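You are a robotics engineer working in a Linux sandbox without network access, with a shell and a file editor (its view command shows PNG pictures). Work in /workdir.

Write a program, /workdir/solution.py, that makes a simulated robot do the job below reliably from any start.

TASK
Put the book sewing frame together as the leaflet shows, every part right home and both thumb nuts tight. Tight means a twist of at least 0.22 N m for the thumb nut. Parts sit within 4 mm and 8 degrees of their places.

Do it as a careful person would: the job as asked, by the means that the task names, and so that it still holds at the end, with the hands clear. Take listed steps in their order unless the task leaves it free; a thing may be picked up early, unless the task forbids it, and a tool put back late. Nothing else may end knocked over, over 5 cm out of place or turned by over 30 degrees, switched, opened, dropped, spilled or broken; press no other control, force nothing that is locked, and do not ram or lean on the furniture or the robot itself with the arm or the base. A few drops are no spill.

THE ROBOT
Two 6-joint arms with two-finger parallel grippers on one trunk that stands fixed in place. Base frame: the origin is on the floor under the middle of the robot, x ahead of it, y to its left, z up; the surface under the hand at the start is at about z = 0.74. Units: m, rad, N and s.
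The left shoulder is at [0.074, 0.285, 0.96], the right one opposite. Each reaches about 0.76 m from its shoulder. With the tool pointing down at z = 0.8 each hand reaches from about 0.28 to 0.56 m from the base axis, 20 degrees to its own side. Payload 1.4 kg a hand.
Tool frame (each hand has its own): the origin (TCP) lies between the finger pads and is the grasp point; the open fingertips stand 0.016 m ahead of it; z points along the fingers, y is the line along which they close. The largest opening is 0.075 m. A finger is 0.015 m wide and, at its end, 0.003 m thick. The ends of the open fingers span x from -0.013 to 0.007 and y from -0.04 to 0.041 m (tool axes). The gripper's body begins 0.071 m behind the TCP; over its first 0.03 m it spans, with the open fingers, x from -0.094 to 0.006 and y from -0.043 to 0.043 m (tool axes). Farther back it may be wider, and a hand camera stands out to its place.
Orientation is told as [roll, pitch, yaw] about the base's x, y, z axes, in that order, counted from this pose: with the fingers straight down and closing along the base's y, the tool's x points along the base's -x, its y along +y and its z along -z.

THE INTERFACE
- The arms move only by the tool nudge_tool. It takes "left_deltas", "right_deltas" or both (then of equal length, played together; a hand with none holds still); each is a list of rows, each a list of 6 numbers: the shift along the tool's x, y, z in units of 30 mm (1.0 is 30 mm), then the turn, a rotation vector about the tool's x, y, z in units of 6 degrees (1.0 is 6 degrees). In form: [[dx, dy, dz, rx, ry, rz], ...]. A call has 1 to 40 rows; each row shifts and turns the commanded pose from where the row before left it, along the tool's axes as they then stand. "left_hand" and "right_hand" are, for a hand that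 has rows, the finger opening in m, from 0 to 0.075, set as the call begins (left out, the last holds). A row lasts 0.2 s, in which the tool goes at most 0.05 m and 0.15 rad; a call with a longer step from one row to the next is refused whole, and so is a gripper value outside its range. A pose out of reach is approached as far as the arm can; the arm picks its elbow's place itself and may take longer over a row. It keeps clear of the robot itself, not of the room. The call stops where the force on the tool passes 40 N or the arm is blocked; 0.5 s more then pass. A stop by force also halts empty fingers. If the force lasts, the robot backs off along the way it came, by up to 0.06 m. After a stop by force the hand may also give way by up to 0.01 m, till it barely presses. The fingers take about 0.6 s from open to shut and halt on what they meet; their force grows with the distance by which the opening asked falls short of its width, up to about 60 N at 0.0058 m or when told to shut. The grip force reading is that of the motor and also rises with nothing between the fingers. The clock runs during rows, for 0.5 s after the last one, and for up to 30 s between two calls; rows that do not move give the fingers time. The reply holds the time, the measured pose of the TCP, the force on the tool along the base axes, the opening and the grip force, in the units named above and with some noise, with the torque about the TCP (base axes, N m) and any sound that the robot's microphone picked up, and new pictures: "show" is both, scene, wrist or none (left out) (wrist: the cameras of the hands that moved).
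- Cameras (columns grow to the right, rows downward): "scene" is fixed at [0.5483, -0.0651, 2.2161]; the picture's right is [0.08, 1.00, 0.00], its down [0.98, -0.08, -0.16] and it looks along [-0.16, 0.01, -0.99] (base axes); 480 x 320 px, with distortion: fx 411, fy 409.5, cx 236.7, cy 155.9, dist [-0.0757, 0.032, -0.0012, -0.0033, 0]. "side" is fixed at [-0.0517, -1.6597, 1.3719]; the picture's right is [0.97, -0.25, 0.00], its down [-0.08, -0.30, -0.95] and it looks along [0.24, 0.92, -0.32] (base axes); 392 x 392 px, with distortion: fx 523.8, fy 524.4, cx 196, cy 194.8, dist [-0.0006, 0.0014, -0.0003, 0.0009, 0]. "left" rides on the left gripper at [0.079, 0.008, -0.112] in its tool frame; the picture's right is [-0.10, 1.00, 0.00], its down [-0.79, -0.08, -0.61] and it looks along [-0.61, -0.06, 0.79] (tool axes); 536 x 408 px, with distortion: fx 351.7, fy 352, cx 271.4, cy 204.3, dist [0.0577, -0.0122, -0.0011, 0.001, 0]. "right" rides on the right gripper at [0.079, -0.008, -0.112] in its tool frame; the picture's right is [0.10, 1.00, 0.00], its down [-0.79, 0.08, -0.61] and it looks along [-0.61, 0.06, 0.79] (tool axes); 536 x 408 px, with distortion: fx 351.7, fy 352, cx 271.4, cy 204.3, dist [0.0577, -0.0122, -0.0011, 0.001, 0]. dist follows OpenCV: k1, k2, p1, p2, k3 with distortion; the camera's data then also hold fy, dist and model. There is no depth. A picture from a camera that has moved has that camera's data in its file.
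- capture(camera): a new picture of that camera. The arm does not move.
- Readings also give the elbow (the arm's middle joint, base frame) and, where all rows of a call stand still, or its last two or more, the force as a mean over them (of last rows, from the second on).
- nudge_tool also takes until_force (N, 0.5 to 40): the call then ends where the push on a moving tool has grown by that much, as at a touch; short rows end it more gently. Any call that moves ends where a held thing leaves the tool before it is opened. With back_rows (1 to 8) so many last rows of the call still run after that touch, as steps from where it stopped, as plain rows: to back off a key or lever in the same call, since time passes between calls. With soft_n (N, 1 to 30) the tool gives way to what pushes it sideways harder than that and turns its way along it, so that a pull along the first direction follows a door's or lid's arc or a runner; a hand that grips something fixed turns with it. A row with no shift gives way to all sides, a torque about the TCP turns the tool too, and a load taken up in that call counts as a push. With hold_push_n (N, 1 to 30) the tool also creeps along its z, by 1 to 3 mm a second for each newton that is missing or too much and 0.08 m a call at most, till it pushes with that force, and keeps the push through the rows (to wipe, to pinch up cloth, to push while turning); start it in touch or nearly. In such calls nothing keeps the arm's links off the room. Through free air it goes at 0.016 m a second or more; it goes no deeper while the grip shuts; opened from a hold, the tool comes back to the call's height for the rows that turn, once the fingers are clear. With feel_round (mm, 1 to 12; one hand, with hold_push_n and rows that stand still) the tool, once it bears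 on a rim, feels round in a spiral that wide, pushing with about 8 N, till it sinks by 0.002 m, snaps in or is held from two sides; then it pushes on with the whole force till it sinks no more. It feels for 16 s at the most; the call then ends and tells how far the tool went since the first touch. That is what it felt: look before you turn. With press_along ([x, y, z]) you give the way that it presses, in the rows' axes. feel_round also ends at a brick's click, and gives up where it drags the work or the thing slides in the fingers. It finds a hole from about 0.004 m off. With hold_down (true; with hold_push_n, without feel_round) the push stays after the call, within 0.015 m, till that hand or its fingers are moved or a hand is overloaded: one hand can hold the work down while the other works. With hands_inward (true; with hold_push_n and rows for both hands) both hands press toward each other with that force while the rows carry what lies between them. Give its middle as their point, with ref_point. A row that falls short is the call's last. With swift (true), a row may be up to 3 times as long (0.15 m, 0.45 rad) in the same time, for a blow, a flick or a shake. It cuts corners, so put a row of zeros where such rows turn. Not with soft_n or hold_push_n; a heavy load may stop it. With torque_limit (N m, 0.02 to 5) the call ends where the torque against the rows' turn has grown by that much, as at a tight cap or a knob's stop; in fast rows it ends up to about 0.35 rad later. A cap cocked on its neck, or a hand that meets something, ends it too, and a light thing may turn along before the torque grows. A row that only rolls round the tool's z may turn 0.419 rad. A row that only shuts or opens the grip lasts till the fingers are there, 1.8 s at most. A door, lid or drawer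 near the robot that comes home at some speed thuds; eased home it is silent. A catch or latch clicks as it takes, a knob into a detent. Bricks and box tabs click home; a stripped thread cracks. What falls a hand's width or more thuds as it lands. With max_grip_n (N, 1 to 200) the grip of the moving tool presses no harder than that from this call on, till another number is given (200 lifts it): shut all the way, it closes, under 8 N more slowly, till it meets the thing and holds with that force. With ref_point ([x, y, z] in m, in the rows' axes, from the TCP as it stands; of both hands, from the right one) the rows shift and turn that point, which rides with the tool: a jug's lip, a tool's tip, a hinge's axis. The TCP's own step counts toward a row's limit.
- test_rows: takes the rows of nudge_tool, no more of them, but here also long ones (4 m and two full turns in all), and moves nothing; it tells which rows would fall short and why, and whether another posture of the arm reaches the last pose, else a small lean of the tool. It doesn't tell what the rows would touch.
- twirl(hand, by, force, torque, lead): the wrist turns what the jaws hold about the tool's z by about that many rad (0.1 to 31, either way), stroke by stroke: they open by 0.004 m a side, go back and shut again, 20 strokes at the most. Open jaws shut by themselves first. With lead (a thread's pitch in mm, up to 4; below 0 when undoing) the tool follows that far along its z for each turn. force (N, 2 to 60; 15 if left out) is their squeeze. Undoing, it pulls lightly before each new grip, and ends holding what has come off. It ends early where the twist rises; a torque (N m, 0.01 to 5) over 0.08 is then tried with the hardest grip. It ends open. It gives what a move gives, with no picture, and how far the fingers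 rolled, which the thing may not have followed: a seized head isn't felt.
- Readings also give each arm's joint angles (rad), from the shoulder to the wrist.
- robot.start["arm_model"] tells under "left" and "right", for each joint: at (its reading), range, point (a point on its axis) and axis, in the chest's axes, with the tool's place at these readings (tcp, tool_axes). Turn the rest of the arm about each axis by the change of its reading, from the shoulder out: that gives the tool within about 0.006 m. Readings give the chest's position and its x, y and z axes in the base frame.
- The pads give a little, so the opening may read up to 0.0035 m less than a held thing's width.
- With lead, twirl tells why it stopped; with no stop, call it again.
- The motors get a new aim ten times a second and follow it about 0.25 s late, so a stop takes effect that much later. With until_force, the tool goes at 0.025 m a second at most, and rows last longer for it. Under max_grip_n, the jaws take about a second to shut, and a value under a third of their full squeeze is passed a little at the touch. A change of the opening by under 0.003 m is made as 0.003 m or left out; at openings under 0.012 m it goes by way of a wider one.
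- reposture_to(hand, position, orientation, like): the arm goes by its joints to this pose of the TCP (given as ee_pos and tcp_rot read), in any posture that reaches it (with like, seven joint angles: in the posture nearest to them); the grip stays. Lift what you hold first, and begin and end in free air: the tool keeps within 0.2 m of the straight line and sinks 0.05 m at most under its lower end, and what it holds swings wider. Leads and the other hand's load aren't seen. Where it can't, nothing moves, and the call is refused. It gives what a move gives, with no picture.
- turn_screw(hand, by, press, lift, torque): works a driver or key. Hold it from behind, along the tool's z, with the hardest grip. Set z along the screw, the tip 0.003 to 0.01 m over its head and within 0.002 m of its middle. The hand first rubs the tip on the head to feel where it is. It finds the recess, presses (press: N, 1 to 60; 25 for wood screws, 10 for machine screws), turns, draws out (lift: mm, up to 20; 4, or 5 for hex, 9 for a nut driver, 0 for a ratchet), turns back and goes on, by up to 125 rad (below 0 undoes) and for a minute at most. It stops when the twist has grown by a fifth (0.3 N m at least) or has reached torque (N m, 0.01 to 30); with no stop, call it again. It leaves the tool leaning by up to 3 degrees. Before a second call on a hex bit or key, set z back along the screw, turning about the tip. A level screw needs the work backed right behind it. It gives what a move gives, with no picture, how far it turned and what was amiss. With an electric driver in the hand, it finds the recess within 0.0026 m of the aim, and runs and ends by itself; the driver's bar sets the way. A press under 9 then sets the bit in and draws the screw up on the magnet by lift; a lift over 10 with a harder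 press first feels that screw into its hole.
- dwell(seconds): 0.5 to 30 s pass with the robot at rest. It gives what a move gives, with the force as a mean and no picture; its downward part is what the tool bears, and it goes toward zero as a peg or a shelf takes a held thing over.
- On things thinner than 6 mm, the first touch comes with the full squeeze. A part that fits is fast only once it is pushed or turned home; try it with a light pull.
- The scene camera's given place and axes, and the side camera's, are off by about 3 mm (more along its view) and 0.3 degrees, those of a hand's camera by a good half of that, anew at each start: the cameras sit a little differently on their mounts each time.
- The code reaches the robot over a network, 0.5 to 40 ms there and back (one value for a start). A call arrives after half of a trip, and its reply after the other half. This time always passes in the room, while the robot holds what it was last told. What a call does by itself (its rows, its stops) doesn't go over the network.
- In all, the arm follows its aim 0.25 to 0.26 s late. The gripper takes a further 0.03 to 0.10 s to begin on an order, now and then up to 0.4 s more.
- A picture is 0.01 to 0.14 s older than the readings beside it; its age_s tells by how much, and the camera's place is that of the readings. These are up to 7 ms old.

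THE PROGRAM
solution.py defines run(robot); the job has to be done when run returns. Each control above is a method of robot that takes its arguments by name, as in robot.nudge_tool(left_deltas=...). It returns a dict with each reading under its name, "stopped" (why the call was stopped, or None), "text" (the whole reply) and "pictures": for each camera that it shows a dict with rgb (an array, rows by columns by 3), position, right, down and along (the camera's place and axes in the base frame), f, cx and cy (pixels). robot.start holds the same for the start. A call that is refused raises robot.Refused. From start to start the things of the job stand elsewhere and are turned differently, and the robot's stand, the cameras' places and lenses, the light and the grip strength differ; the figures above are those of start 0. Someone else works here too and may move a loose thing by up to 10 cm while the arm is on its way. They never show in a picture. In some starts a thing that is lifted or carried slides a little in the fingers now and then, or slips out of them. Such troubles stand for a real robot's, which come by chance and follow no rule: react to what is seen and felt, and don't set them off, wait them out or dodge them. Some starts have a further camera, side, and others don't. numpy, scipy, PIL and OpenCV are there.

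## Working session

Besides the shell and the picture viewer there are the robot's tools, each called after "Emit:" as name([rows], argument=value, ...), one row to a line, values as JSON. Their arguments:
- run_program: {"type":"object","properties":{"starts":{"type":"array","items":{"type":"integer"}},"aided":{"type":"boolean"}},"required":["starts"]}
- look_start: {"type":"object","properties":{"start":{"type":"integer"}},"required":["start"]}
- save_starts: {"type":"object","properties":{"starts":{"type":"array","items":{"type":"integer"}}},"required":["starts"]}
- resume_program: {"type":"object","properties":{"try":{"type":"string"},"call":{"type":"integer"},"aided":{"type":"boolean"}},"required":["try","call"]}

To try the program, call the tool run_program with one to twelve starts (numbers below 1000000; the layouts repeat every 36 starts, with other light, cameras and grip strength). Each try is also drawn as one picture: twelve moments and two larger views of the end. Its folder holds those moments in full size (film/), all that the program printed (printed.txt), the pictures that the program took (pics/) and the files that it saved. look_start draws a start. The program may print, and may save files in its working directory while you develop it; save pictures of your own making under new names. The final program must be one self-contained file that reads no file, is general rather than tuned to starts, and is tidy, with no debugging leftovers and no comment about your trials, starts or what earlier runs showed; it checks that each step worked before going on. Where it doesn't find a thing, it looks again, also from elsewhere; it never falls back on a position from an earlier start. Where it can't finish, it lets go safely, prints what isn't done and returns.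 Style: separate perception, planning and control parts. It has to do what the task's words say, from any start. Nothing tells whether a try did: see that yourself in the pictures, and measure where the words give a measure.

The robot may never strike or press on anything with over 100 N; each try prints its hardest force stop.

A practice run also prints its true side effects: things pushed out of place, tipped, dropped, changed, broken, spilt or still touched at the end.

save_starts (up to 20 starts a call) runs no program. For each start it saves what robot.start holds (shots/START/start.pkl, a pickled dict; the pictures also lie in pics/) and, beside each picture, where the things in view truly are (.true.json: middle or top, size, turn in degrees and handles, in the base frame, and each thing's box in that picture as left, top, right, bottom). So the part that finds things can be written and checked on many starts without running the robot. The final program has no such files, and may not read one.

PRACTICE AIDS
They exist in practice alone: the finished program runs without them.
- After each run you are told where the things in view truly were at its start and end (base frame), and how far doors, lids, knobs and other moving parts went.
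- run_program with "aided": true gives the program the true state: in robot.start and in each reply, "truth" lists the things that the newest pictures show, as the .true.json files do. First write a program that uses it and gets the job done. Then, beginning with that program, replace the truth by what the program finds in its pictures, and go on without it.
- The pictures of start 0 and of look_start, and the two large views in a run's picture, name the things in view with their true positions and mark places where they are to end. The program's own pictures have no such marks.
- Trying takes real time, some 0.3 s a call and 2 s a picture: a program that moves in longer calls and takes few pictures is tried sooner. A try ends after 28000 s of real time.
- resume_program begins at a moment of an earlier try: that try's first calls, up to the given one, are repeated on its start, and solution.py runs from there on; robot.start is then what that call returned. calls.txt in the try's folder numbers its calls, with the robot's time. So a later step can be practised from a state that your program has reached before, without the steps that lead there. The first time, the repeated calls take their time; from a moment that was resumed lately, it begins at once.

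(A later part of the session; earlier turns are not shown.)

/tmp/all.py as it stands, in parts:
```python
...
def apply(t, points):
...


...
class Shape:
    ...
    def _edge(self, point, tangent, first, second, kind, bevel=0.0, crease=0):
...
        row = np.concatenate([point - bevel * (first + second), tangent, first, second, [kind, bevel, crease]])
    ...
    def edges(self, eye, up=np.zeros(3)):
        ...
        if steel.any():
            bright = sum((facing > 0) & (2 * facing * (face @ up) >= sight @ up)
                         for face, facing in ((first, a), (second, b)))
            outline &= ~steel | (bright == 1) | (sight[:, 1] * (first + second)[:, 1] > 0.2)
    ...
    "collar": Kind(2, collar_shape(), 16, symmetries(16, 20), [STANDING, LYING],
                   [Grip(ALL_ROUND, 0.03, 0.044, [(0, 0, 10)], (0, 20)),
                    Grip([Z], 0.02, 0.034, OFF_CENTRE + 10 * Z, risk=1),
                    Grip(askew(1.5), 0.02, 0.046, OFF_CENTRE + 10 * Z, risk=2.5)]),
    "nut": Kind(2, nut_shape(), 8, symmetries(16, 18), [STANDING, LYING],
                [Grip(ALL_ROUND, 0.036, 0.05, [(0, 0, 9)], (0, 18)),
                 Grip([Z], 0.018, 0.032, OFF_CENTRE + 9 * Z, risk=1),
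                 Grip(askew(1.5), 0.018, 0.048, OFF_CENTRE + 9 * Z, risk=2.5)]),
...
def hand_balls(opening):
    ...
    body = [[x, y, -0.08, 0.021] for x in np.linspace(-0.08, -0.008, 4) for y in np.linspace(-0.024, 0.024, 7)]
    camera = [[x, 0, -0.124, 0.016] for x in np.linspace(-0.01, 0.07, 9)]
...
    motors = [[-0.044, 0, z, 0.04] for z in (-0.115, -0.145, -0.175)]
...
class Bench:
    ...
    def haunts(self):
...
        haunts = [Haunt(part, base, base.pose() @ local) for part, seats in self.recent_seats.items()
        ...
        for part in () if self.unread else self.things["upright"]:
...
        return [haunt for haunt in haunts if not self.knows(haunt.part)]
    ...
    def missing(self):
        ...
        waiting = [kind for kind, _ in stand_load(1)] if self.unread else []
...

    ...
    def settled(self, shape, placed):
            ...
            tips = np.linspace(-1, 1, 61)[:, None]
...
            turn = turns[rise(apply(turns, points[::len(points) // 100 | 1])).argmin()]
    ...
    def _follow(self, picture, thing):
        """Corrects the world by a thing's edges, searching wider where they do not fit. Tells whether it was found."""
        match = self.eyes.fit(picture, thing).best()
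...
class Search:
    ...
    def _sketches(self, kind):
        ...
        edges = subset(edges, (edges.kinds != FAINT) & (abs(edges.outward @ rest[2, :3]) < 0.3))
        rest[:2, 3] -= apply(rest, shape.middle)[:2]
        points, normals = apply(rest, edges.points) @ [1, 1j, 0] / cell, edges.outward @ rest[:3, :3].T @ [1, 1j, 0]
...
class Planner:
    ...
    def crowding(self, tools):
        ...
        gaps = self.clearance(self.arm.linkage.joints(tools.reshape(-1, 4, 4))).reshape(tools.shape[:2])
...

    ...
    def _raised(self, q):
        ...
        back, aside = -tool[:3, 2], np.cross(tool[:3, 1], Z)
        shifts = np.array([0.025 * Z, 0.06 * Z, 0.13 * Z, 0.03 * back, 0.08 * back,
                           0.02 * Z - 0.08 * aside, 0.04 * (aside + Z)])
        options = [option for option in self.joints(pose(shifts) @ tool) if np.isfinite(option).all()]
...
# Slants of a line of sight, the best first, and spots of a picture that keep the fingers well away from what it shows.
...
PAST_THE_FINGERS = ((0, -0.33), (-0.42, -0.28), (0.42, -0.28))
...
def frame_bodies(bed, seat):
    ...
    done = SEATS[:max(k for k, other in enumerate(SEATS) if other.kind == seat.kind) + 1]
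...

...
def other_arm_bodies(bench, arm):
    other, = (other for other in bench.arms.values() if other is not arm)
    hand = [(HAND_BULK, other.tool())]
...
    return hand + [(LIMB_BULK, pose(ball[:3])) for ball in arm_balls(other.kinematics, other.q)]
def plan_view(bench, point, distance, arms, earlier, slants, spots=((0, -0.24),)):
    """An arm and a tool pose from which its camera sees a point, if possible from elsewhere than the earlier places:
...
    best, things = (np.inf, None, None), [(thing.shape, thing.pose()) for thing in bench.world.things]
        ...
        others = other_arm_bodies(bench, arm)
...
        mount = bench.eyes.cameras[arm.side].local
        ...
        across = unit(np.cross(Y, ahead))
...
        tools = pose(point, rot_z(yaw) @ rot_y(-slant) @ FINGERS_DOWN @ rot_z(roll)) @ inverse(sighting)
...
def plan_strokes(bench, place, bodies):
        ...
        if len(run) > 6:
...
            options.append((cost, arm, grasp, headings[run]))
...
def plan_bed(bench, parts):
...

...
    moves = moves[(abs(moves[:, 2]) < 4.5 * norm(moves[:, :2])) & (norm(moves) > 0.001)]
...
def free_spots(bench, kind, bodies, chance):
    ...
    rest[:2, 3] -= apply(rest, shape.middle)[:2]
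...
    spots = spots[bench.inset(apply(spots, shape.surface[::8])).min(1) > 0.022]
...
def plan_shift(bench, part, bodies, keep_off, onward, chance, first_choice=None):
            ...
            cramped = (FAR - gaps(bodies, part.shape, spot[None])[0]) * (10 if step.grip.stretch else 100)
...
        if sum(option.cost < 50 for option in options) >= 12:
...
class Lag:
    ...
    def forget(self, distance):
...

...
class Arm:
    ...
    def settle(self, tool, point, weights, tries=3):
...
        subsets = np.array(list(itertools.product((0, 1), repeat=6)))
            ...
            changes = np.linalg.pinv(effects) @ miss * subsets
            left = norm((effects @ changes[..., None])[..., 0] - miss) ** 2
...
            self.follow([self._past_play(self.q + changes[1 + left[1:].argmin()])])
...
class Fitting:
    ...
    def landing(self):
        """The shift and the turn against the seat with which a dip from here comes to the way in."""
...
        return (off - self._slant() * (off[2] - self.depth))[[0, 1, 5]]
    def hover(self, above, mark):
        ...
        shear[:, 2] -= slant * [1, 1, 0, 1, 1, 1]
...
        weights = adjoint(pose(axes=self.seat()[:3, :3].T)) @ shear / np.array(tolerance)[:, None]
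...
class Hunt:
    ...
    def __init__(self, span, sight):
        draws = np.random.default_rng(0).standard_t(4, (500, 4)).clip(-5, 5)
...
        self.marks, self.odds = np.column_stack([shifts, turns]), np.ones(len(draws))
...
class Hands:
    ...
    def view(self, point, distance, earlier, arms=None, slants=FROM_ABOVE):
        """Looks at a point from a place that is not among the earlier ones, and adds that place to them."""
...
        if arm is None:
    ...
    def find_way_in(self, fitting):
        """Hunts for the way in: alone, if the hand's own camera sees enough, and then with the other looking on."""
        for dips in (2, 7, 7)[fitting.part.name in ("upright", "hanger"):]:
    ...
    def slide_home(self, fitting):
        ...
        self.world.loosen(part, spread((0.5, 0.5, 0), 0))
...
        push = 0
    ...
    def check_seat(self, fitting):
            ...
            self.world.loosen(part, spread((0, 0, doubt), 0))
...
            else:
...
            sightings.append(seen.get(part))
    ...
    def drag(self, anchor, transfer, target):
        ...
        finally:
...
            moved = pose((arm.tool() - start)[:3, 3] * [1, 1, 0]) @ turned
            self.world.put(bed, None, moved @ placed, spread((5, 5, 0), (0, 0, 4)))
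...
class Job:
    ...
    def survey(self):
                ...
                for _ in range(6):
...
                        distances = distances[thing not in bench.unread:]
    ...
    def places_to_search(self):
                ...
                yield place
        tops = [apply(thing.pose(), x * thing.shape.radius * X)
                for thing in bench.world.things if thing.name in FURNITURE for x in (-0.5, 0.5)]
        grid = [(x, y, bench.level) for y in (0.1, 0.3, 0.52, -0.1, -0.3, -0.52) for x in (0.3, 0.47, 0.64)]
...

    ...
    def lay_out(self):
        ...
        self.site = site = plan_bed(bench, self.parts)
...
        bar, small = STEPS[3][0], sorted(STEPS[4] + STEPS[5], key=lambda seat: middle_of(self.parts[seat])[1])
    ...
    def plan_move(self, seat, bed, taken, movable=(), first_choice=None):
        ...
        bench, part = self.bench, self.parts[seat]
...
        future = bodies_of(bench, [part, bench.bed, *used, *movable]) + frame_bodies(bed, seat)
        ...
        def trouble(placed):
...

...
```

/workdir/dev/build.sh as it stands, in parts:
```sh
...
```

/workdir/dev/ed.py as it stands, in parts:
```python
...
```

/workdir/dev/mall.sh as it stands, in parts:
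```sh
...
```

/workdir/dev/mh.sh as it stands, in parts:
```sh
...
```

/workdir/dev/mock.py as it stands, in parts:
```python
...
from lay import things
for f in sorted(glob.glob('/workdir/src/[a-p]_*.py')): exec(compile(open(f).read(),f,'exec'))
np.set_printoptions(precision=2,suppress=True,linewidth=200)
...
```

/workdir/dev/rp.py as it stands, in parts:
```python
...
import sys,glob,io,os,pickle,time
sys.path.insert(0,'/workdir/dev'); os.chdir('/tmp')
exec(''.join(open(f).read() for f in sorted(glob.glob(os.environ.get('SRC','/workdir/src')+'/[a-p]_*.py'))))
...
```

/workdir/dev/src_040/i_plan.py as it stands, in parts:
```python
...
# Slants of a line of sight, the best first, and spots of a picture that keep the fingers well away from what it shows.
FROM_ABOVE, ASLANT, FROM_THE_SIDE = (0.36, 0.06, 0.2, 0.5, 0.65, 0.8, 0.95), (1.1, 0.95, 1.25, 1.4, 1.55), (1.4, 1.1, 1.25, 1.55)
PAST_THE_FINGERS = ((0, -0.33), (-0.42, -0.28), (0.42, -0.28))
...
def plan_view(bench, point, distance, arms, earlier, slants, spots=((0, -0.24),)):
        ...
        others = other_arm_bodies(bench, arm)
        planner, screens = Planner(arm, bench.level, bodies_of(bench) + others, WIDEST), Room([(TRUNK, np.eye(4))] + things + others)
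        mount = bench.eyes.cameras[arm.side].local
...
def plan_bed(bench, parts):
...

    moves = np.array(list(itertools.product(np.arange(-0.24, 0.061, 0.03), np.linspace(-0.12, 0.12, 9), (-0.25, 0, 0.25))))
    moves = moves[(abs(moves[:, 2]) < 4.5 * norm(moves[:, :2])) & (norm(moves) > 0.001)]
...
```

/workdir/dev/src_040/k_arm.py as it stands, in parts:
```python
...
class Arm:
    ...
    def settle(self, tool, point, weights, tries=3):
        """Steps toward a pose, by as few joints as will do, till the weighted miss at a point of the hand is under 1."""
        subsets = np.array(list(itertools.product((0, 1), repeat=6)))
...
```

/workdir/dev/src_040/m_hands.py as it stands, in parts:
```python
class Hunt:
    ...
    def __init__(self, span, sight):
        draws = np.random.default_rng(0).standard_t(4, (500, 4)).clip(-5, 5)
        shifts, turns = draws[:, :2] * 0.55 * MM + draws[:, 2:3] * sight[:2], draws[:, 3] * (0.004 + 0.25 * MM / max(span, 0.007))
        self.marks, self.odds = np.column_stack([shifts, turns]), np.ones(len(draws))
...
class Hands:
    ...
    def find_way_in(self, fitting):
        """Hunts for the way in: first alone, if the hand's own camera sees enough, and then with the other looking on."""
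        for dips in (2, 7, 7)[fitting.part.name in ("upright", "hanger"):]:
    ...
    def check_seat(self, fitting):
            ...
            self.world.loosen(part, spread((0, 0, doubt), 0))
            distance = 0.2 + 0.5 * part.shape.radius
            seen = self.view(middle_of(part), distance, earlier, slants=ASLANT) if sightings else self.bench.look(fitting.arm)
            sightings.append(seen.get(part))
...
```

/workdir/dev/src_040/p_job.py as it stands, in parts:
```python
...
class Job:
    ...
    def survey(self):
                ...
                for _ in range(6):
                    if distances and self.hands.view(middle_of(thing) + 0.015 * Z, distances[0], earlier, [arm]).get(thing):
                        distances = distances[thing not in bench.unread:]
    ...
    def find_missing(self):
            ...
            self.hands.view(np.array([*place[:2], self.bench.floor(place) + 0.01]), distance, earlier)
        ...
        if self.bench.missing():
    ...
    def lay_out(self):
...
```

```bash
cd /workdir; cat > /tmp/p2.py <<'EOF'
import sys; sys.path.insert(0,'/workdir/dev')
from ed import *
def line(f,key,*new):
    """replace the (single) line that contains key by new lines, which get its indent"""
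    import glob
    f,=glob.glob(f'/workdir/src/{f}*.py'); L=open(f).read().split('\n'); k,=[i for i,l in enumerate(L) if key in l]
    ind=L[k][:len(L[k])-len(L[k].lstrip())]; L[k:k+1]=[ind+n for n in new]; open(f,'w').write('\n'.join(L))
line('g_b','Where lost parts may stand','"""Where lost parts may stand: in a seat that they left or were bound for or, an upright, where it fell."""')
line('g_b','haunts.append(Haunt(part, None','standing = pose(middle_of(part), rot_z(heading(part.local)))','haunts.append(Haunt(part, None, self.settled(part.shape, standing)))')
line('g_b','if kind not in waiting and not all','return [kind for kind in KINDS if kind not in waiting and not all(map(self.knows, self.things[kind]))]')
line('g_b','turns = turned_about(points.mean(0)','tilts = Rotation.from_rotvec(tips * abs(tips) * np.cross(length, Z))','turns = turned_about(points.mean(0), tilts.as_matrix())')
line('g_b',"Corrects the world by a thing's edges",'"""Corrects the world by a thing\'s edges, searching wider where they do not fit. Tells whether it was found."""')
line('a_','return np.asarray(points) @ t','shift = t[..., :3, 3] if np.ndim(points) == 1 else t[..., None, :3, 3]','return np.asarray(points) @ t[..., :3, :3].swapaxes(-1, -2) + shift')
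line('b_','One sample of the edge between','"""One sample of the edge between two faces with these normals. crease is its kind where both faces show."""')
line('b_','bright = sum((facing > 0)','bright = sum((facing > 0) & (2 * facing * (face @ up) >= sight @ up)','             for face, facing in ((first, a), (second, b)))')
line('c_','[Grip(ALL_ROUND, 0.03, 0.044','[Grip(ALL_ROUND, 0.03, 0.044, [(0, 0, 10)], (0, 20)),',' Grip([Z], 0.02, 0.034, OFF_CENTRE + 10 * Z, risk=1),')
line('c_','[Grip(ALL_ROUND, 0.036, 0.05','[Grip(ALL_ROUND, 0.036, 0.05, [(0, 0, 9)], (0, 18)),',' Grip([Z], 0.018, 0.032, OFF_CENTRE + 9 * Z, risk=1),')
line('c_','camera = [[x, 0, -0.124','camera = [[x, 0, -0.124, 0.016] for x in np.linspace(-0.01, 0.07, 9)]','camera += [[0.086, y, -0.121, 0.022] for y in (-0.008, 0.008)]')
line('h_','return np.where(gaps.min(1) >','tightness = (np.maximum(1 - gaps / 0.01, 0) ** 2).mean(1)','return np.where(gaps.min(1) > 0.03 * self.reserve - 0.001, tightness, np.inf)')
line('h_','shifts = np.array([0.025 * Z','shifts = np.array([0.025 * Z, 0.06 * Z, 0.13 * Z, 0.03 * back, 0.08 * back,','                   0.02 * Z - 0.08 * aside, 0.04 * (aside + Z)])')
line('i_','FROM_ABOVE, ASLANT, FROM_THE_SIDE =','FROM_ABOVE = (0.36, 0.06, 0.2, 0.5, 0.65, 0.8, 0.95)','ASLANT = (1.1, 0.95, 1.25, 1.4, 1.55)','FROM_THE_SIDE = (1.4, 1.1, 1.25, 1.55)')
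line('i_','return [(KINDS["bed"].shape, bed)] +','parts = [(KINDS[other.kind].shape, bed @ seat_on_bed(other)) for other in done if other != seat]','return [(KINDS["bed"].shape, bed)] + parts')
line('i_','hand = [(HAND_BULK','hand = [(HAND_BULK, other.tool())]','hand += [(FINGER_BULK, other.tool() @ pose(way * (other.opening / 2 + 0.004))) for way in (Y, -Y)]')
line('i_','at one of the spots of its picture, and','at one of the spots of its picture, and at one of the slants from the vertical, best near the first."""')
line('i_','planner, screens = Planner','planner = Planner(arm, bench.level, bodies_of(bench) + others, WIDEST)','screens = Room([(TRUNK, np.eye(4))] + things + others)')
line('i_','sighting = pose(mount','axes = np.stack([across, np.cross(ahead, across), ahead], -1)','sighting = pose(mount[:3, 3] + ahead * distance * reach[:, None], axes)')
line('i_','cost = 2 / (len(run) * STROKE_STEP)','stretch = (np.maximum(1.5 - q[run, 0, 2], 0) ** 2).mean()','cost = 2 / (len(run) * STROKE_STEP) + 1.5 * grasp[0, 2] ** 2 + 3 * stretch')
line('i_','moves = np.array(list(itertools.product(np.arange(-0.24','ahead, aside = np.arange(-0.24, 0.061, 0.03), np.linspace(-0.12, 0.12, 9)','moves = np.array(list(itertools.product(ahead, aside, (-0.25, 0, 0.25))))')
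line('i_','spots = pose(places, rot_z(chance','rest[:2, 3] -= apply(rest, shape.middle)[:2]','spots = pose(places, rot_z(chance.uniform(0, 2 * math.pi, count))) @ rest')
line('i_','options.append(step._replace(cost','distance = norm((spot - part.pose())[:3, 3])','options.append(step._replace(cost=step.cost + min(onward(left), 50) + cramped + distance))')
line('k_','self.covariance += min(1.0, distance / 0.25)','afresh = (0.7 * self.DOUBT[:, :, None]) ** 2 * np.eye(2)','self.covariance += min(1.0, distance / 0.25) * (afresh - self.covariance)')
line('k_','Steps toward a pose, by as few','"""Steps toward a pose by as few joints as will do, till the weighted miss of a point is under 1."""')
line('k_','left = norm((effects @ changes','left = norm((effects @ changes[..., None])[..., 0] - miss) ** 2','left += 0.5 * ((effects * SCATTER) ** 2).sum((1, 2))')
line('l_','off = np.concatenate([self.foot()','turn = rot_vector(self.part.pose() @ inverse(self.seat()))','off = np.concatenate([self.foot() - apply(self.seat(), self.sole), turn])')
line('l_','tolerance = [0.5 * MM','turn = 0.5 * MM / max(self.span, 0.02) if self.span else 0.1','tolerance = [0.5 * MM, 0.5 * MM, 2.2 * MM, 0.03, 1.5 * MM / max(self.span, 0.05), turn]')
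line('m_','shifts, turns = draws','shifts = draws[:, :2] * 0.55 * MM + draws[:, 2:3] * sight[:2]','turns = draws[:, 3] * (0.004 + 0.25 * MM / max(span, 0.007))')
line('m_','arm, tool = plan_view(self.bench, point, distance','arms = arms or [arm for arm in self.arms if not arm.held]','arm, tool = plan_view(self.bench, point, distance, arms, earlier, slants)')
line('m_','Hunts for the way in: first alone','"""Hunts for the way in: alone, if the hand\'s own camera sees enough, and then with the other looking on."""')
line('m_','self.world.constrain(part, fitting.base, np.eye(6)[:2]','beside = twist_between(part.pose(), fitting.seat())[:2]','self.world.constrain(part, fitting.base, np.eye(6)[:2], beside, 0.6 * MM)')
line('m_','seen = self.view(middle_of(part), distance, earlier, slants=ASLANT) if','if sightings:','    seen = self.view(middle_of(part), 0.2 + 0.5 * part.shape.radius, earlier, slants=ASLANT)','else:','    seen = self.bench.look(fitting.arm)')
line('m_','distance = 0.2 + 0.5 * part.shape.radius')
line('m_','moved = pose((arm.tool() - start)','turned = turned_about(start[:3, 3], rot_z(heading(arm.tool() @ inverse(start))))','moved = pose((arm.tool() - start)[:3, 3] * [1, 1, 0]) @ turned')
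line('p_','if distances and self.hands.view(middle_of(thing)','top = middle_of(thing) + 0.015 * Z','if distances and self.hands.view(top, distances[0], earlier, [arm]).get(thing):')
line('p_','tops = [apply(thing.pose()','tops = [apply(thing.pose(), x * thing.shape.radius * X)','        for thing in bench.world.things if thing.name in FURNITURE for x in (-0.5, 0.5)]')
line('p_','yield from nearest_first(place + self.chance','places = grid + tops if last else grid','yield from nearest_first(place + self.chance.uniform(-0.035, 0.035, 3) * [1, 1, 0] for place in places)')
line('p_','taken = [(bench.bed.shape, placed) for placed in slide','way = slide(bed, site, 7) if norm((bed - site)[:3, 3]) > 0.02 else []','taken = [(bench.bed.shape, placed) for placed in way]')
line('p_','used = [self.parts[other] for other in SEATS','so_far = SEATS[:SEATS.index(seat) + 1]','used = [self.parts[other] for other in so_far if other in self.filled or other.kind != seat.kind]')
line('p_','return onward(placed) + 0.4 * sum(','distances = [gaps([(part.shape, placed)], thing.shape, thing.pose()[None])[0] for thing in movable]','return onward(placed) + 0.4 * sum(distance < 0.015 for distance in distances)')
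EOF
python /tmp/p2.py; cat src/[a-p]*.py > /tmp/all.py; awk 'length($0)>120' /tmp/all.py; sed -i 's/Bench.CLEAR_MATCH/0.67/' dev/rp.py; sed -i "s#glob.glob('/workdir/src/\[a-p\]_\*.py')#glob.glob(os.environ.get('SRC','/workdir/src')+'/[a-p]_*.py')#" dev/rp.py
cat > dev/t36.py <<'EOF'
# regression: replay looks, print a digest (compare SRC=... versions)
exec(open('/workdir/dev/rp.py').read())
for f in sorted(glob.glob('/workdir/runs/040_start11[345]/l00[2-9].pkl'))+['/workdir/runs/038_start10/l111.pkl','/workdir/runs/038_start18/l098.pkl']:
    bench,arm,data,truth=load(f); bench.look(arm)
    print(f[-17:],len(bench.world.things),round(sum(abs(t.pose()).sum() for t in bench.world.things),5))
for s in (0,7,22):
    st=pickle.load(open(f'/workdir/shots/{s}/start.pkl','rb')); r=Rob(); r.start=st; r.data=st['pictures']['scene']; j=Job(r); p=j.bench.overlook()
    print(s,len(p),round(np.sum(p),5),round(j.bench.leaflet.sum(),5),round(sum(abs(t.pose()).sum() for t in j.bench.world.things),5))
EOF
(SRC=/workdir/dev/src_040 python dev/t36.py > /tmp/o1 2>&1 &  python dev/t36.py > /tmp/o2 2>&1; wait); wc -l /tmp/o1; diff /tmp/o1 /tmp/o2 | head; tail -2 /tmp/o2
```

```text
23 /tmp/o1
7 8 8.70223 5.15574 16.82268
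22 8 7.95164 5.45801 16.47266
```

```bash
cd /workdir; dev/mall.sh 2 9; dev/mh.sh; dev/build.sh "tries=6"; tail -1 solution.py
```

```text
OK: 0  tracebacks: 2
      2 AttributeError: 'Bench' object has no attribute '_find_table'
def run(robot): debug(robot, tries=6)
```

Emit:
run_program(starts=[146,147,162,163,166,167,168,170,171,173,176,177], aided=true)

```text
start 146: the program ran to its end; ended at 1576 s after 939 calls; force stops 0; side effects: none; picture: runs/042_start146/film.png
truly, at the start (base frame, m): frame bed middle [0.493, -0.008, 0.753], turned -85.0 degrees; tape anchor middle [0.435, 0.315, 0.773], turned -90.0 degrees; tape hanger middle [0.652, 0.327, 0.747], turned 36.0 degrees; tape anchor middle [0.435, 0.255, 0.773], turned -90.0 degrees; tape hanger middle [0.599, 0.22, 0.747], turned -78.0 degrees; tape anchor middle [0.439, -0.363, 0.773], turned -94.0 degrees; tape hanger middle [0.703, -0.413, 0.747], turned 153.0 degrees; tape anchor middle [0.444, -0.303, 0.773], turned -94.0 degrees; tape hanger middle [0.586, -0.251, 0.747], turned 62.0 degrees; upright middle [0.51, 0.377, 0.84], turned -90.0 degrees; height collar middle [0.437, 0.377, 0.778], turned -90.0 degrees; upright middle [0.51, -0.43, 0.84], turned -94.0 degrees; height collar middle [0.437, -0.425, 0.778], turned -94.0 degrees; crossbar middle [0.315, -0.001, 0.748], turned -74.0 degrees; thumb nut middle [0.348, 0.236, 0.749], turned -171.0 degrees; thumb nut middle [0.307, -0.288, 0.749], turned 22.0 degrees
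truly, at the end (base frame, m): frame bed middle [0.438, -0.013, 0.753], turned -87.0 degrees; tape anchor middle [0.394, 0.067, 0.771], turned -87.0 degrees; tape hanger middle [0.394, 0.067, 0.898], turned 93.0 degrees; tape anchor middle [0.397, 0.013, 0.771], turned -87.0 degrees; tape hanger middle [0.397, 0.013, 0.898], turned 93.0 degrees; tape anchor middle [0.402, -0.096, 0.771], turned -87.0 degrees; tape hanger middle [0.402, -0.095, 0.898], turned -87.0 degrees; tape anchor middle [0.4, -0.042, 0.771], turned -87.0 degrees; tape hanger middle [0.399, -0.041, 0.898], turned 93.0 degrees; upright middle [0.392, 0.117, 0.838], turned -90.0 degrees; height collar middle [0.392, 0.118, 0.886], turned -45.0 degrees; upright middle [0.405, -0.147, 0.838], turned -90.0 degrees; height collar middle [0.406, -0.146, 0.886], turned 19.0 degrees; crossbar middle [0.398, -0.014, 0.904], turned -87.0 degrees; thumb nut middle [0.392, 0.117, 0.921], turned 174.0 degrees; thumb nut middle [0.405, -0.147, 0.921], turned 61.0 degrees

start 147: the program ran to its end; ended at 1484 s after 921 calls; force stops 0; side effects: none; picture: runs/042_start147/film.png
truly, at the start (base frame, m): frame bed middle [0.477, 0.169, 0.753], turned -85.0 degrees; tape anchor middle [0.378, 0.5, 0.773], turned -102.0 degrees; tape hanger middle [0.639, 0.487, 0.747], turned -30.0 degrees; tape anchor middle [0.365, 0.442, 0.773], turned -102.0 degrees; tape hanger middle [0.274, 0.385, 0.747], turned 6.0 degrees; tape anchor middle [0.445, -0.201, 0.773], turned -107.0 degrees; tape hanger middle [0.337, -0.098, 0.747], turned 7.0 degrees; tape anchor middle [0.462, -0.144, 0.773], turned -107.0 degrees; tape hanger middle [0.454, -0.042, 0.747], turned -24.0 degrees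; upright middle [0.465, 0.545, 0.84], turned -102.0 degrees; height collar middle [0.393, 0.561, 0.778], turned -102.0 degrees; upright middle [0.498, -0.283, 0.84], turned -107.0 degrees; height collar middle [0.429, -0.261, 0.778], turned -107.0 degrees; crossbar middle [0.32, 0.143, 0.748], turned 84.0 degrees; thumb nut middle [0.249, 0.198, 0.749], turned 119.0 degrees; thumb nut middle [0.26, -0.252, 0.749], turned -23.0 degrees
truly, at the end (base frame, m): frame bed middle [0.476, 0.169, 0.753], turned -85.0 degrees; tape anchor middle [0.429, 0.246, 0.771], turned -85.0 degrees; tape hanger middle [0.428, 0.246, 0.898], turned 96.0 degrees; tape anchor middle [0.433, 0.192, 0.771], turned -85.0 degrees; tape hanger middle [0.434, 0.192, 0.898], turned 95.0 degrees; tape anchor middle [0.443, 0.084, 0.771], turned -84.0 degrees; tape hanger middle [0.444, 0.085, 0.898], turned 95.0 degrees; tape anchor middle [0.438, 0.139, 0.771], turned -85.0 degrees; tape hanger middle [0.439, 0.138, 0.898], turned 96.0 degrees; upright middle [0.424, 0.296, 0.838], turned -87.0 degrees; height collar middle [0.424, 0.297, 0.886], turned -154.0 degrees; upright middle [0.448, 0.034, 0.838], turned -87.0 degrees; height collar middle [0.449, 0.034, 0.886], turned -117.0 degrees; crossbar middle [0.437, 0.165, 0.904], turned 96.0 degrees; thumb nut middle [0.424, 0.296, 0.921], turned -97.0 degrees; thumb nut middle [0.448, 0.034, 0.921], turned 42.0 degrees

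start 162: the program ran to its end; ended at 1569 s after 917 calls; force stops 0; side effects: none; picture: runs/042_start162/film.png
truly, at the start (base frame, m): frame bed middle [0.555, -0.031, 0.753], turned -77.0 degrees; tape anchor middle [0.436, 0.292, 0.773], turned -72.0 degrees; tape hanger middle [0.657, 0.223, 0.747], turned -74.0 degrees; tape anchor middle [0.455, 0.235, 0.773], turned -72.0 degrees; tape hanger middle [0.277, -0.043, 0.747], turned -148.0 degrees; tape anchor middle [0.416, -0.342, 0.773], turned -87.0 degrees; tape hanger middle [0.661, -0.325, 0.747], turned -36.0 degrees; tape anchor middle [0.412, -0.282, 0.773], turned -87.0 degrees; tape hanger middle [0.358, -0.476, 0.747], turned -100.0 degrees; upright middle [0.488, 0.374, 0.84], turned -72.0 degrees; height collar middle [0.419, 0.352, 0.778], turned -72.0 degrees; upright middle [0.494, -0.399, 0.84], turned -87.0 degrees; height collar middle [0.421, -0.403, 0.778], turned -87.0 degrees; crossbar middle [0.408, -0.001, 0.748], turned -88.0 degrees; thumb nut middle [0.325, 0.112, 0.749], turned 118.0 degrees; thumb nut middle [0.303, -0.315, 0.749], turned 53.0 degrees
truly, at the end (base frame, m): frame bed middle [0.444, -0.059, 0.753], turned -88.0 degrees; tape anchor middle [0.4, 0.021, 0.771], turned -88.0 degrees; tape hanger middle [0.4, 0.02, 0.898], turned 92.0 degrees; tape anchor middle [0.403, -0.033, 0.771], turned -88.0 degrees; tape hanger middle [0.403, -0.033, 0.898], turned 92.0 degrees; tape anchor middle [0.407, -0.142, 0.771], turned -88.0 degrees; tape hanger middle [0.404, -0.088, 0.898], turned 92.0 degrees; tape anchor middle [0.405, -0.087, 0.771], turned -88.0 degrees; tape hanger middle [0.406, -0.142, 0.898], turned 93.0 degrees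; upright middle [0.399, 0.072, 0.838], turned -90.0 degrees; height collar middle [0.399, 0.072, 0.886], turned -69.0 degrees; upright middle [0.409, -0.192, 0.838], turned -91.0 degrees; height collar middle [0.408, -0.192, 0.886], turned -139.0 degrees; crossbar middle [0.403, -0.061, 0.904], turned -88.0 degrees; thumb nut middle [0.399, 0.072, 0.921], turned -163.0 degrees; thumb nut middle [0.409, -0.192, 0.921], turned 83.0 degrees

start 163: the program ran to its end; ended at 1441 s after 860 calls; force stops 0; side effects: none; picture: runs/042_start163/film.png
truly, at the start (base frame, m): frame bed middle [0.525, 0.023, 0.753], turned -95.0 degrees; tape anchor middle [0.369, 0.34, 0.773], turned -86.0 degrees; tape hanger middle [0.271, 0.301, 0.747], turned -163.0 degrees; tape anchor middle [0.373, 0.28, 0.773], turned -86.0 degrees; tape hanger middle [0.309, 0.134, 0.747], turned 12.0 degrees; tape anchor middle [0.309, -0.23, 0.773], turned -90.0 degrees; tape hanger middle [0.5, -0.397, 0.747], turned 51.0 degrees; tape anchor middle [0.309, -0.17, 0.773], turned -90.0 degrees; tape hanger middle [0.62, -0.324, 0.747], turned -113.0 degrees; upright middle [0.44, 0.407, 0.84], turned -86.0 degrees; height collar middle [0.367, 0.402, 0.778], turned -86.0 degrees; upright middle [0.384, -0.292, 0.84], turned -90.0 degrees; height collar middle [0.311, -0.292, 0.778], turned -90.0 degrees; crossbar middle [0.387, 0.064, 0.748], turned -87.0 degrees; thumb nut middle [0.581, 0.242, 0.749], turned 157.0 degrees; thumb nut middle [0.24, -0.268, 0.749], turned -167.0 degrees
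truly, at the end (base frame, m): frame bed middle [0.434, 0.057, 0.753], turned -93.0 degrees; tape anchor middle [0.399, 0.14, 0.771], turned -93.0 degrees; tape hanger middle [0.398, 0.14, 0.898], turned 87.0 degrees; tape anchor middle [0.396, 0.086, 0.771], turned -93.0 degrees; tape hanger middle [0.396, 0.086, 0.898], turned 87.0 degrees; tape anchor middle [0.39, -0.023, 0.771], turned -93.0 degrees; tape hanger middle [0.39, -0.022, 0.898], turned 88.0 degrees; tape anchor middle [0.393, 0.031, 0.771], turned -94.0 degrees; tape hanger middle [0.393, 0.033, 0.898], turned 87.0 degrees; upright middle [0.402, 0.191, 0.838], turned 84.0 degrees; height collar middle [0.402, 0.191, 0.886], turned 129.0 degrees; upright middle [0.387, -0.073, 0.838], turned 84.0 degrees; height collar middle [0.388, -0.073, 0.886], turned 16.0 degrees; crossbar middle [0.395, 0.059, 0.904], turned -93.0 degrees; thumb nut middle [0.402, 0.191, 0.921], turned 168.0 degrees; thumb nut middle [0.387, -0.073, 0.921], turned -150.0 degrees

start 166: the program ran to its end; ended at 1452 s after 795 calls; force stops 0; side effects: frame hanger is still touched; picture: runs/042_start166/film.png
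truly, at the start (base frame, m): frame bed middle [0.459, 0.021, 0.753], turned -88.0 degrees; tape anchor middle [0.382, 0.305, 0.773], turned -81.0 degrees; tape hanger middle [0.203, 0.279, 0.747], turned 3.0 degrees; tape anchor middle [0.392, 0.245, 0.773], turned -81.0 degrees; tape hanger middle [0.258, 0.419, 0.747], turned 156.0 degrees; tape anchor middle [0.335, -0.265, 0.773], turned -90.0 degrees; tape hanger middle [0.205, -0.215, 0.747], turned -16.0 degrees; tape anchor middle [0.335, -0.205, 0.773], turned -90.0 degrees; tape hanger middle [0.332, -0.421, 0.747], turned -107.0 degrees; upright middle [0.446, 0.378, 0.84], turned -81.0 degrees; height collar middle [0.374, 0.366, 0.778], turned -81.0 degrees; upright middle [0.41, -0.327, 0.84], turned -90.0 degrees; height collar middle [0.337, -0.327, 0.778], turned -90.0 degrees; crossbar middle [0.29, 0.061, 0.748], turned -98.0 degrees; thumb nut middle [0.216, 0.186, 0.749], turned -15.0 degrees; thumb nut middle [0.216, -0.103, 0.749], turned 71.0 degrees
truly, at the end (base frame, m): frame bed middle [0.459, 0.021, 0.753], turned -88.0 degrees; tape anchor middle [0.382, 0.305, 0.773], turned -81.0 degrees; tape hanger middle [0.203, 0.279, 0.747], turned 3.0 degrees; tape anchor middle [0.392, 0.245, 0.773], turned -81.0 degrees; tape hanger middle [0.258, 0.419, 0.747], turned 156.0 degrees; tape anchor middle [0.335, -0.265, 0.773], turned -90.0 degrees; tape hanger middle [0.08, -0.569, 1.054], turned 158.0 degrees; tape anchor middle [0.335, -0.205, 0.773], turned -90.0 degrees; tape hanger middle [0.279, -0.522, 0.747], turned 147.0 degrees; upright middle [0.446, 0.378, 0.84], turned -81.0 degrees; height collar middle [0.374, 0.366, 0.778], turned -81.0 degrees; upright middle [0.41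, -0.327, 0.84], turned -90.0 degrees; height collar middle [0.337, -0.327, 0.778], turned -90.0 degrees; crossbar middle [0.29, 0.061, 0.748], turned -98.0 degrees; thumb nut middle [0.216, 0.186, 0.749], turned -15.0 degrees; thumb nut middle [0.216, -0.103, 0.749], turned 71.0 degrees

start 167: the program ran to its end; ended at 1510 s after 876 calls; force stops 0; side effects: none; picture: runs/042_start167/film.png
truly, at the start (base frame, m): frame bed middle [0.462, 0.085, 0.753], turned -100.0 degrees; tape anchor middle [0.311, 0.397, 0.773], turned -83.0 degrees; tape hanger middle [0.394, 0.595, 0.747], turned -68.0 degrees; tape anchor middle [0.318, 0.337, 0.773], turned -83.0 degrees; tape hanger middle [0.291, 0.548, 0.747], turned -17.0 degrees; tape anchor middle [0.398, -0.203, 0.773], turned -107.0 degrees; tape hanger middle [0.611, -0.13, 0.747], turned -56.0 degrees; tape anchor middle [0.416, -0.146, 0.773], turned -107.0 degrees; tape hanger middle [0.496, -0.35, 0.747], turned 94.0 degrees; upright middle [0.378, 0.467, 0.84], turned -83.0 degrees; height collar middle [0.305, 0.459, 0.778], turned -83.0 degrees; upright middle [0.451, -0.285, 0.84], turned -107.0 degrees; height collar middle [0.381, -0.263, 0.778], turned -107.0 degrees; crossbar middle [0.276, 0.041, 0.748], turned -86.0 degrees; thumb nut middle [0.524, 0.333, 0.749], turned -158.0 degrees; thumb nut middle [0.238, -0.155, 0.749], turned 58.0 degrees
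truly, at the end (base frame, m): frame bed middle [0.462, 0.085, 0.753], turned -100.0 degrees; tape anchor middle [0.436, 0.172, 0.771], turned -100.0 degrees; tape hanger middle [0.436, 0.172, 0.898], turned 79.0 degrees; tape anchor middle [0.427, 0.119, 0.771], turned -100.0 degrees; tape hanger middle [0.427, 0.118, 0.898], turned 80.0 degrees; tape anchor middle [0.408, 0.011, 0.771], turned -100.0 degrees; tape hanger middle [0.417, 0.065, 0.898], turned 80.0 degrees; tape anchor middle [0.418, 0.066, 0.771], turned -101.0 degrees; tape hanger middle [0.407, 0.012, 0.898], turned 79.0 degrees; upright middle [0.445, 0.222, 0.838], turned -13.0 degrees; height collar middle [0.445, 0.222, 0.886], turned 142.0 degrees; upright middle [0.399, -0.038, 0.838], turned -13.0 degrees; height collar middle [0.399, -0.038, 0.886], turned -37.0 degrees; crossbar middle [0.422, 0.092, 0.904], turned -100.0 degrees; thumb nut middle [0.445, 0.222, 0.921], turned 180.0 degrees; thumb nut middle [0.399, -0.038, 0.921], turned 90.0 degrees

start 168: the program ran to its end; ended at 1510 s after 922 calls; force stops 0; side effects: none; picture: runs/042_start168/film.png
truly, at the start (base frame, m): frame bed middle [0.553, 0.101, 0.753], turned -122.0 degrees; tape anchor middle [0.451, 0.389, 0.773], turned -93.0 degrees; tape hanger middle [0.437, 0.575, 0.747], turned -137.0 degrees; tape anchor middle [0.448, 0.329, 0.773], turned -93.0 degrees; tape hanger middle [0.359, 0.497, 0.747], turned -153.0 degrees; tape anchor middle [0.537, -0.273, 0.773], turned -77.0 degrees; tape hanger middle [0.391, -0.274, 0.747], turned -171.0 degrees; tape anchor middle [0.524, -0.215, 0.773], turned -77.0 degrees; tape hanger middle [0.449, -0.238, 0.747], turned -16.0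 degrees; upright middle [0.529, 0.446, 0.84], turned -93.0 degrees; height collar middle [0.456, 0.45, 0.778], turned -93.0 degrees; upright middle [0.625, -0.317, 0.84], turned -77.0 degrees; height collar middle [0.553, -0.333, 0.778], turned -77.0 degrees; crossbar middle [0.347, 0.157, 0.748], turned -92.0 degrees; thumb nut middle [0.596, 0.325, 0.749], turned -176.0 degrees; thumb nut middle [0.444, -0.167, 0.749], turned -31.0 degrees
truly, at the end (base frame, m): frame bed middle [0.464, 0.009, 0.753], turned -108.0 degrees; tape anchor middle [0.45, 0.099, 0.771], turned -108.0 degrees; tape hanger middle [0.451, 0.099, 0.898], turned 73.0 degrees; tape anchor middle [0.434, 0.047, 0.771], turned -108.0 degrees; tape hanger middle [0.434, 0.048, 0.898], turned 72.0 degrees; tape hanger middle [0.402, -0.055, 0.898], turned 72.0 degrees; tape hanger middle [0.418, -0.003, 0.898], turned 72.0 degrees; upright middle [0.466, 0.147, 0.838], turned -110.0 degrees; height collar middle [0.466, 0.147, 0.886], turned -117.0 degrees; upright middle [0.385, -0.104, 0.838], turned -21.0 degrees; height collar middle [0.385, -0.103, 0.886], turned -87.0 degrees; crossbar middle [0.426, 0.022, 0.904], turned -108.0 degrees; thumb nut middle [0.466, 0.147, 0.921], turned 126.0 degrees; thumb nut middle [0.385, -0.104, 0.921], turned 18.0 degrees

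start 170: the program ran to its end; ended at 1621 s after 954 calls; force stops 0; side effects: none; picture: runs/042_start170/film.png
truly, at the start (base frame, m): frame bed middle [0.488, -0.075, 0.753], turned -85.0 degrees; tape anchor middle [0.428, 0.274, 0.773], turned -108.0 degrees; tape hanger middle [0.241, 0.063, 0.747], turned 84.0 degrees; tape anchor middle [0.41, 0.217, 0.773], turned -108.0 degrees; tape hanger middle [0.298, 0.23, 0.747], turned 7.0 degrees; tape anchor middle [0.349, -0.381, 0.773], turned -102.0 degrees; tape hanger middle [0.248, -0.094, 0.747], turned -100.0 degrees; tape anchor middle [0.362, -0.323, 0.773], turned -102.0 degrees; tape hanger middle [0.562, -0.378, 0.747], turned 175.0 degrees; upright middle [0.519, 0.31, 0.84], turned -108.0 degrees; height collar middle [0.449, 0.332, 0.778], turned -108.0 degrees; upright middle [0.409, -0.458, 0.84], turned -102.0 degrees; height collar middle [0.338, -0.442, 0.778], turned -102.0 degrees; crossbar middle [0.331, -0.005, 0.748], turned 95.0 degrees; thumb nut middle [0.291, 0.301, 0.749], turned -139.0 degrees; thumb nut middle [0.263, -0.385, 0.749], turned 71.0 degrees
truly, at the end (base frame, m): frame bed middle [0.428, -0.049, 0.753], turned -88.0 degrees; tape anchor middle [0.384, 0.03, 0.771], turned -88.0 degrees; tape hanger middle [0.388, -0.024, 0.898], turned 92.0 degrees; tape anchor middle [0.387, -0.024, 0.771], turned -88.0 degrees; tape hanger middle [0.386, 0.029, 0.898], turned 91.0 degrees; tape anchor middle [0.391, -0.132, 0.771], turned -88.0 degrees; tape hanger middle [0.39, -0.079, 0.898], turned 93.0 degrees; tape anchor middle [0.389, -0.077, 0.771], turned -88.0 degrees; tape hanger middle [0.392, -0.133, 0.898], turned 93.0 degrees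; upright middle [0.383, 0.081, 0.838], turned -90.0 degrees; height collar middle [0.383, 0.08, 0.886], turned -67.0 degrees; upright middle [0.393, -0.183, 0.838], turned -91.0 degrees; height collar middle [0.393, -0.182, 0.886], turned 23.0 degrees; crossbar middle [0.389, -0.052, 0.904], turned 92.0 degrees; thumb nut middle [0.383, 0.081, 0.921], turned 58.0 degrees; thumb nut middle [0.393, -0.183, 0.921], turned -166.0 degrees

start 171: the program ran to its end; ended at 1620 s after 1066 calls; force stops 0; side effects: none; picture: runs/042_start171/film.png
truly, at the start (base frame, m): frame bed middle [0.541, 0.117, 0.753], turned -93.0 degrees; tape anchor middle [0.477, 0.423, 0.773], turned -93.0 degrees; tape hanger middle [0.399, 0.274, 0.747], turned -123.0 degrees; tape anchor middle [0.474, 0.363, 0.773], turned -93.0 degrees; tape hanger middle [0.49, 0.595, 0.747], turned 150.0 degrees; tape anchor middle [0.533, -0.243, 0.773], turned -91.0 degrees; tape hanger middle [0.404, -0.291, 0.747], turned 72.0 degrees; tape anchor middle [0.534, -0.183, 0.773], turned -91.0 degrees; tape hanger middle [0.303, -0.134, 0.747], turned 106.0 degrees; upright middle [0.556, 0.48, 0.84], turned -93.0 degrees; height collar middle [0.483, 0.485, 0.778], turned -93.0 degrees; upright middle [0.606, -0.307, 0.84], turned -91.0 degrees; height collar middle [0.534, -0.305, 0.778], turned -91.0 degrees; crossbar middle [0.388, 0.043, 0.748], turned -89.0 degrees; thumb nut middle [0.39, 0.372, 0.749], turned 28.0 degrees; thumb nut middle [0.314, 0.044, 0.749], turned 59.0 degrees
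truly, at the end (base frame, m): frame bed middle [0.424, 0.062, 0.753], turned -88.0 degrees; tape anchor middle [0.38, 0.142, 0.771], turned -88.0 degrees; tape hanger middle [0.383, 0.088, 0.898], turned 92.0 degrees; tape anchor middle [0.383, 0.087, 0.771], turned -88.0 degrees; tape hanger middle [0.381, 0.142, 0.898], turned 92.0 degrees; tape anchor middle [0.387, -0.021, 0.771], turned -88.0 degrees; tape hanger middle [0.388, -0.02, 0.898], turned 92.0 degrees; tape anchor middle [0.385, 0.033, 0.771], turned -88.0 degrees; tape hanger middle [0.386, 0.034, 0.898], turned 93.0 degrees; upright middle [0.379, 0.192, 0.838], turned 180.0 degrees; height collar middle [0.379, 0.193, 0.886], turned -91.0 degrees; upright middle [0.389, -0.071, 0.838], turned -91.0 degrees; height collar middle [0.389, -0.071, 0.886], turned -48.0 degrees; crossbar middle [0.384, 0.061, 0.904], turned -88.0 degrees; thumb nut middle [0.379, 0.192, 0.921], turned 102.0 degrees; thumb nut middle [0.389, -0.071, 0.921], turned 56.0 degrees

start 173: the program ran to its end; ended at 1430 s after 874 calls; force stops 0; side effects: none; picture: runs/042_start173/film.png
truly, at the start (base frame, m): frame bed middle [0.477, 0.096, 0.753], turned -88.0 degrees; tape anchor middle [0.377, 0.44, 0.773], turned -91.0 degrees; tape hanger middle [0.59, 0.299, 0.747], turned -38.0 degrees; tape anchor middle [0.376, 0.38, 0.773], turned -91.0 degrees; tape hanger middle [0.289, 0.412, 0.747], turned -62.0 degrees; tape anchor middle [0.413, -0.266, 0.773], turned -88.0 degrees; tape hanger middle [0.547, -0.139, 0.747], turned 2.0 degrees; tape anchor middle [0.411, -0.206, 0.773], turned -88.0 degrees; tape hanger middle [0.308, -0.199, 0.747], turned -14.0 degrees; upright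 middle [0.453, 0.501, 0.84], turned -91.0 degrees; height collar middle [0.38, 0.502, 0.778], turned -91.0 degrees; upright middle [0.49, -0.326, 0.84], turned -88.0 degrees; height collar middle [0.417, -0.328, 0.778], turned -88.0 degrees; crossbar middle [0.298, 0.112, 0.748], turned 100.0 degrees; thumb nut middle [0.582, 0.422, 0.749], turned 52.0 degrees; thumb nut middle [0.321, -0.118, 0.749], turned -63.0 degrees
truly, at the end (base frame, m): frame bed middle [0.477, 0.096, 0.753], turned -88.0 degrees; tape anchor middle [0.434, 0.175, 0.771], turned -88.0 degrees; tape hanger middle [0.437, 0.122, 0.898], turned 93.0 degrees; tape anchor middle [0.436, 0.121, 0.771], turned -87.0 degrees; tape hanger middle [0.434, 0.176, 0.898], turned 92.0 degrees; tape anchor middle [0.44, 0.013, 0.771], turned -87.0 degrees; tape hanger middle [0.439, 0.068, 0.898], turned 92.0 degrees; tape anchor middle [0.438, 0.067, 0.771], turned -88.0 degrees; tape hanger middle [0.441, 0.013, 0.898], turned 94.0 degrees; upright middle [0.432, 0.226, 0.838], turned -90.0 degrees; height collar middle [0.433, 0.226, 0.886], turned -48.0 degrees; upright middle [0.443, -0.037, 0.838], turned -90.0 degrees; height collar middle [0.443, -0.037, 0.886], turned -44.0 degrees; crossbar middle [0.438, 0.095, 0.904], turned 93.0 degrees; thumb nut middle [0.432, 0.226, 0.921], turned 11.0 degrees; thumb nut middle [0.443, -0.037, 0.921], turned -121.0 degrees

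start 176: the program ran to its end; ended at 1441 s after 851 calls; force stops 0; side effects: none; picture: runs/042_start176/film.png
truly, at the start (base frame, m): frame bed middle [0.543, 0.012, 0.753], turned -87.0 degrees; tape anchor middle [0.374, 0.385, 0.773], turned -87.0 degrees; tape hanger middle [0.589, 0.247, 0.747], turned -164.0 degrees; tape anchor middle [0.377, 0.325, 0.773], turned -87.0 degrees; tape hanger middle [0.328, 0.161, 0.747], turned 88.0 degrees; tape anchor middle [0.446, -0.261, 0.773], turned -92.0 degrees; tape hanger middle [0.321, -0.249, 0.747], turned -164.0 degrees; tape anchor middle [0.448, -0.201, 0.773], turned -92.0 degrees; tape hanger middle [0.626, -0.222, 0.747], turned 124.0 degrees; upright middle [0.446, 0.45, 0.84], turned -87.0 degrees; height collar middle [0.373, 0.447, 0.778], turned -87.0 degrees; upright middle [0.518, -0.325, 0.84], turned -92.0 degrees; height collar middle [0.445, -0.323, 0.778], turned -92.0 degrees; crossbar middle [0.354, -0.025, 0.748], turned 77.0 degrees; thumb nut middle [0.356, 0.228, 0.749], turned -64.0 degrees; thumb nut middle [0.364, -0.321, 0.749], turned -87.0 degrees
truly, at the end (base frame, m): frame bed middle [0.421, 0.007, 0.753], turned -90.0 degrees; tape anchor middle [0.38, 0.089, 0.771], turned -90.0 degrees; tape hanger middle [0.38, 0.089, 0.898], turned 89.0 degrees; tape anchor middle [0.38, 0.035, 0.771], turned -90.0 degrees; tape hanger middle [0.38, 0.035, 0.898], turned 90.0 degrees; tape anchor middle [0.381, -0.074, 0.771], turned -90.0 degrees; tape hanger middle [0.381, -0.073, 0.898], turned 90.0 degrees; tape anchor middle [0.381, -0.02, 0.771], turned -90.0 degrees; tape hanger middle [0.38, -0.019, 0.898], turned 90.0 degrees; upright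 middle [0.38, 0.139, 0.838], turned -92.0 degrees; height collar middle [0.381, 0.14, 0.886], turned -117.0 degrees; upright middle [0.381, -0.125, 0.838], turned -93.0 degrees; height collar middle [0.381, -0.124, 0.886], turned -117.0 degrees; crossbar middle [0.38, 0.008, 0.904], turned 90.0 degrees; thumb nut middle [0.38, 0.14, 0.921], turned -77.0 degrees; thumb nut middle [0.381, -0.125, 0.921], turned -102.0 degrees

start 177: the program ran to its end; ended at 1484 s after 879 calls; force stops 0; side effects: none; picture: runs/042_start177/film.png
truly, at the start (base frame, m): frame bed middle [0.561, 0.041, 0.753], turned -89.0 degrees; tape anchor middle [0.395, 0.355, 0.773], turned -81.0 degrees; tape hanger middle [0.292, 0.284, 0.747], turned 166.0 degrees; tape anchor middle [0.405, 0.295, 0.773], turned -81.0 degrees; tape hanger middle [0.296, 0.375, 0.747], turned -43.0 degrees; tape anchor middle [0.475, -0.29, 0.773], turned -70.0 degrees; tape hanger middle [0.341, -0.214, 0.747], turned 85.0 degrees; tape anchor middle [0.455, -0.234, 0.773], turned -70.0 degrees; tape hanger middle [0.349, -0.286, 0.747], turned 159.0 degrees; upright middle [0.459, 0.428, 0.84], turned -81.0 degrees; height collar middle [0.387, 0.416, 0.778], turned -81.0 degrees; upright middle [0.567, -0.322, 0.84], turned -70.0 degrees; height collar middle [0.499, -0.347, 0.778], turned -70.0 degrees; crossbar middle [0.353, 0.066, 0.748], turned -72.0 degrees; thumb nut middle [0.547, 0.29, 0.749], turned -105.0 degrees; thumb nut middle [0.418, -0.136, 0.749], turned 85.0 degrees
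truly, at the end (base frame, m): frame bed middle [0.411, 0.016, 0.753], turned -87.0 degrees; tape anchor middle [0.367, 0.095, 0.771], turned -87.0 degrees; tape hanger middle [0.37, 0.041, 0.898], turned 93.0 degrees; tape anchor middle [0.37, 0.041, 0.771], turned -87.0 degrees; tape hanger middle [0.367, 0.095, 0.898], turned 92.0 degrees; tape anchor middle [0.375, -0.067, 0.771], turned -87.0 degrees; tape hanger middle [0.373, -0.013, 0.898], turned 94.0 degrees; tape anchor middle [0.373, -0.013, 0.771], turned -87.0 degrees; tape hanger middle [0.376, -0.067, 0.898], turned 93.0 degrees; upright middle [0.364, 0.146, 0.838], turned -89.0 degrees; height collar middle [0.364, 0.147, 0.886], turned -91.0 degrees; upright middle [0.379, -0.118, 0.838], turned 0.0 degrees; height collar middle [0.379, -0.117, 0.886], turned -45.0 degrees; crossbar middle [0.372, 0.014, 0.904], turned -87.0 degrees; thumb nut middle [0.364, 0.146, 0.921], turned -74.0 degrees; thumb nut middle [0.379, -0.118, 0.921], turned 13.0 degrees
```

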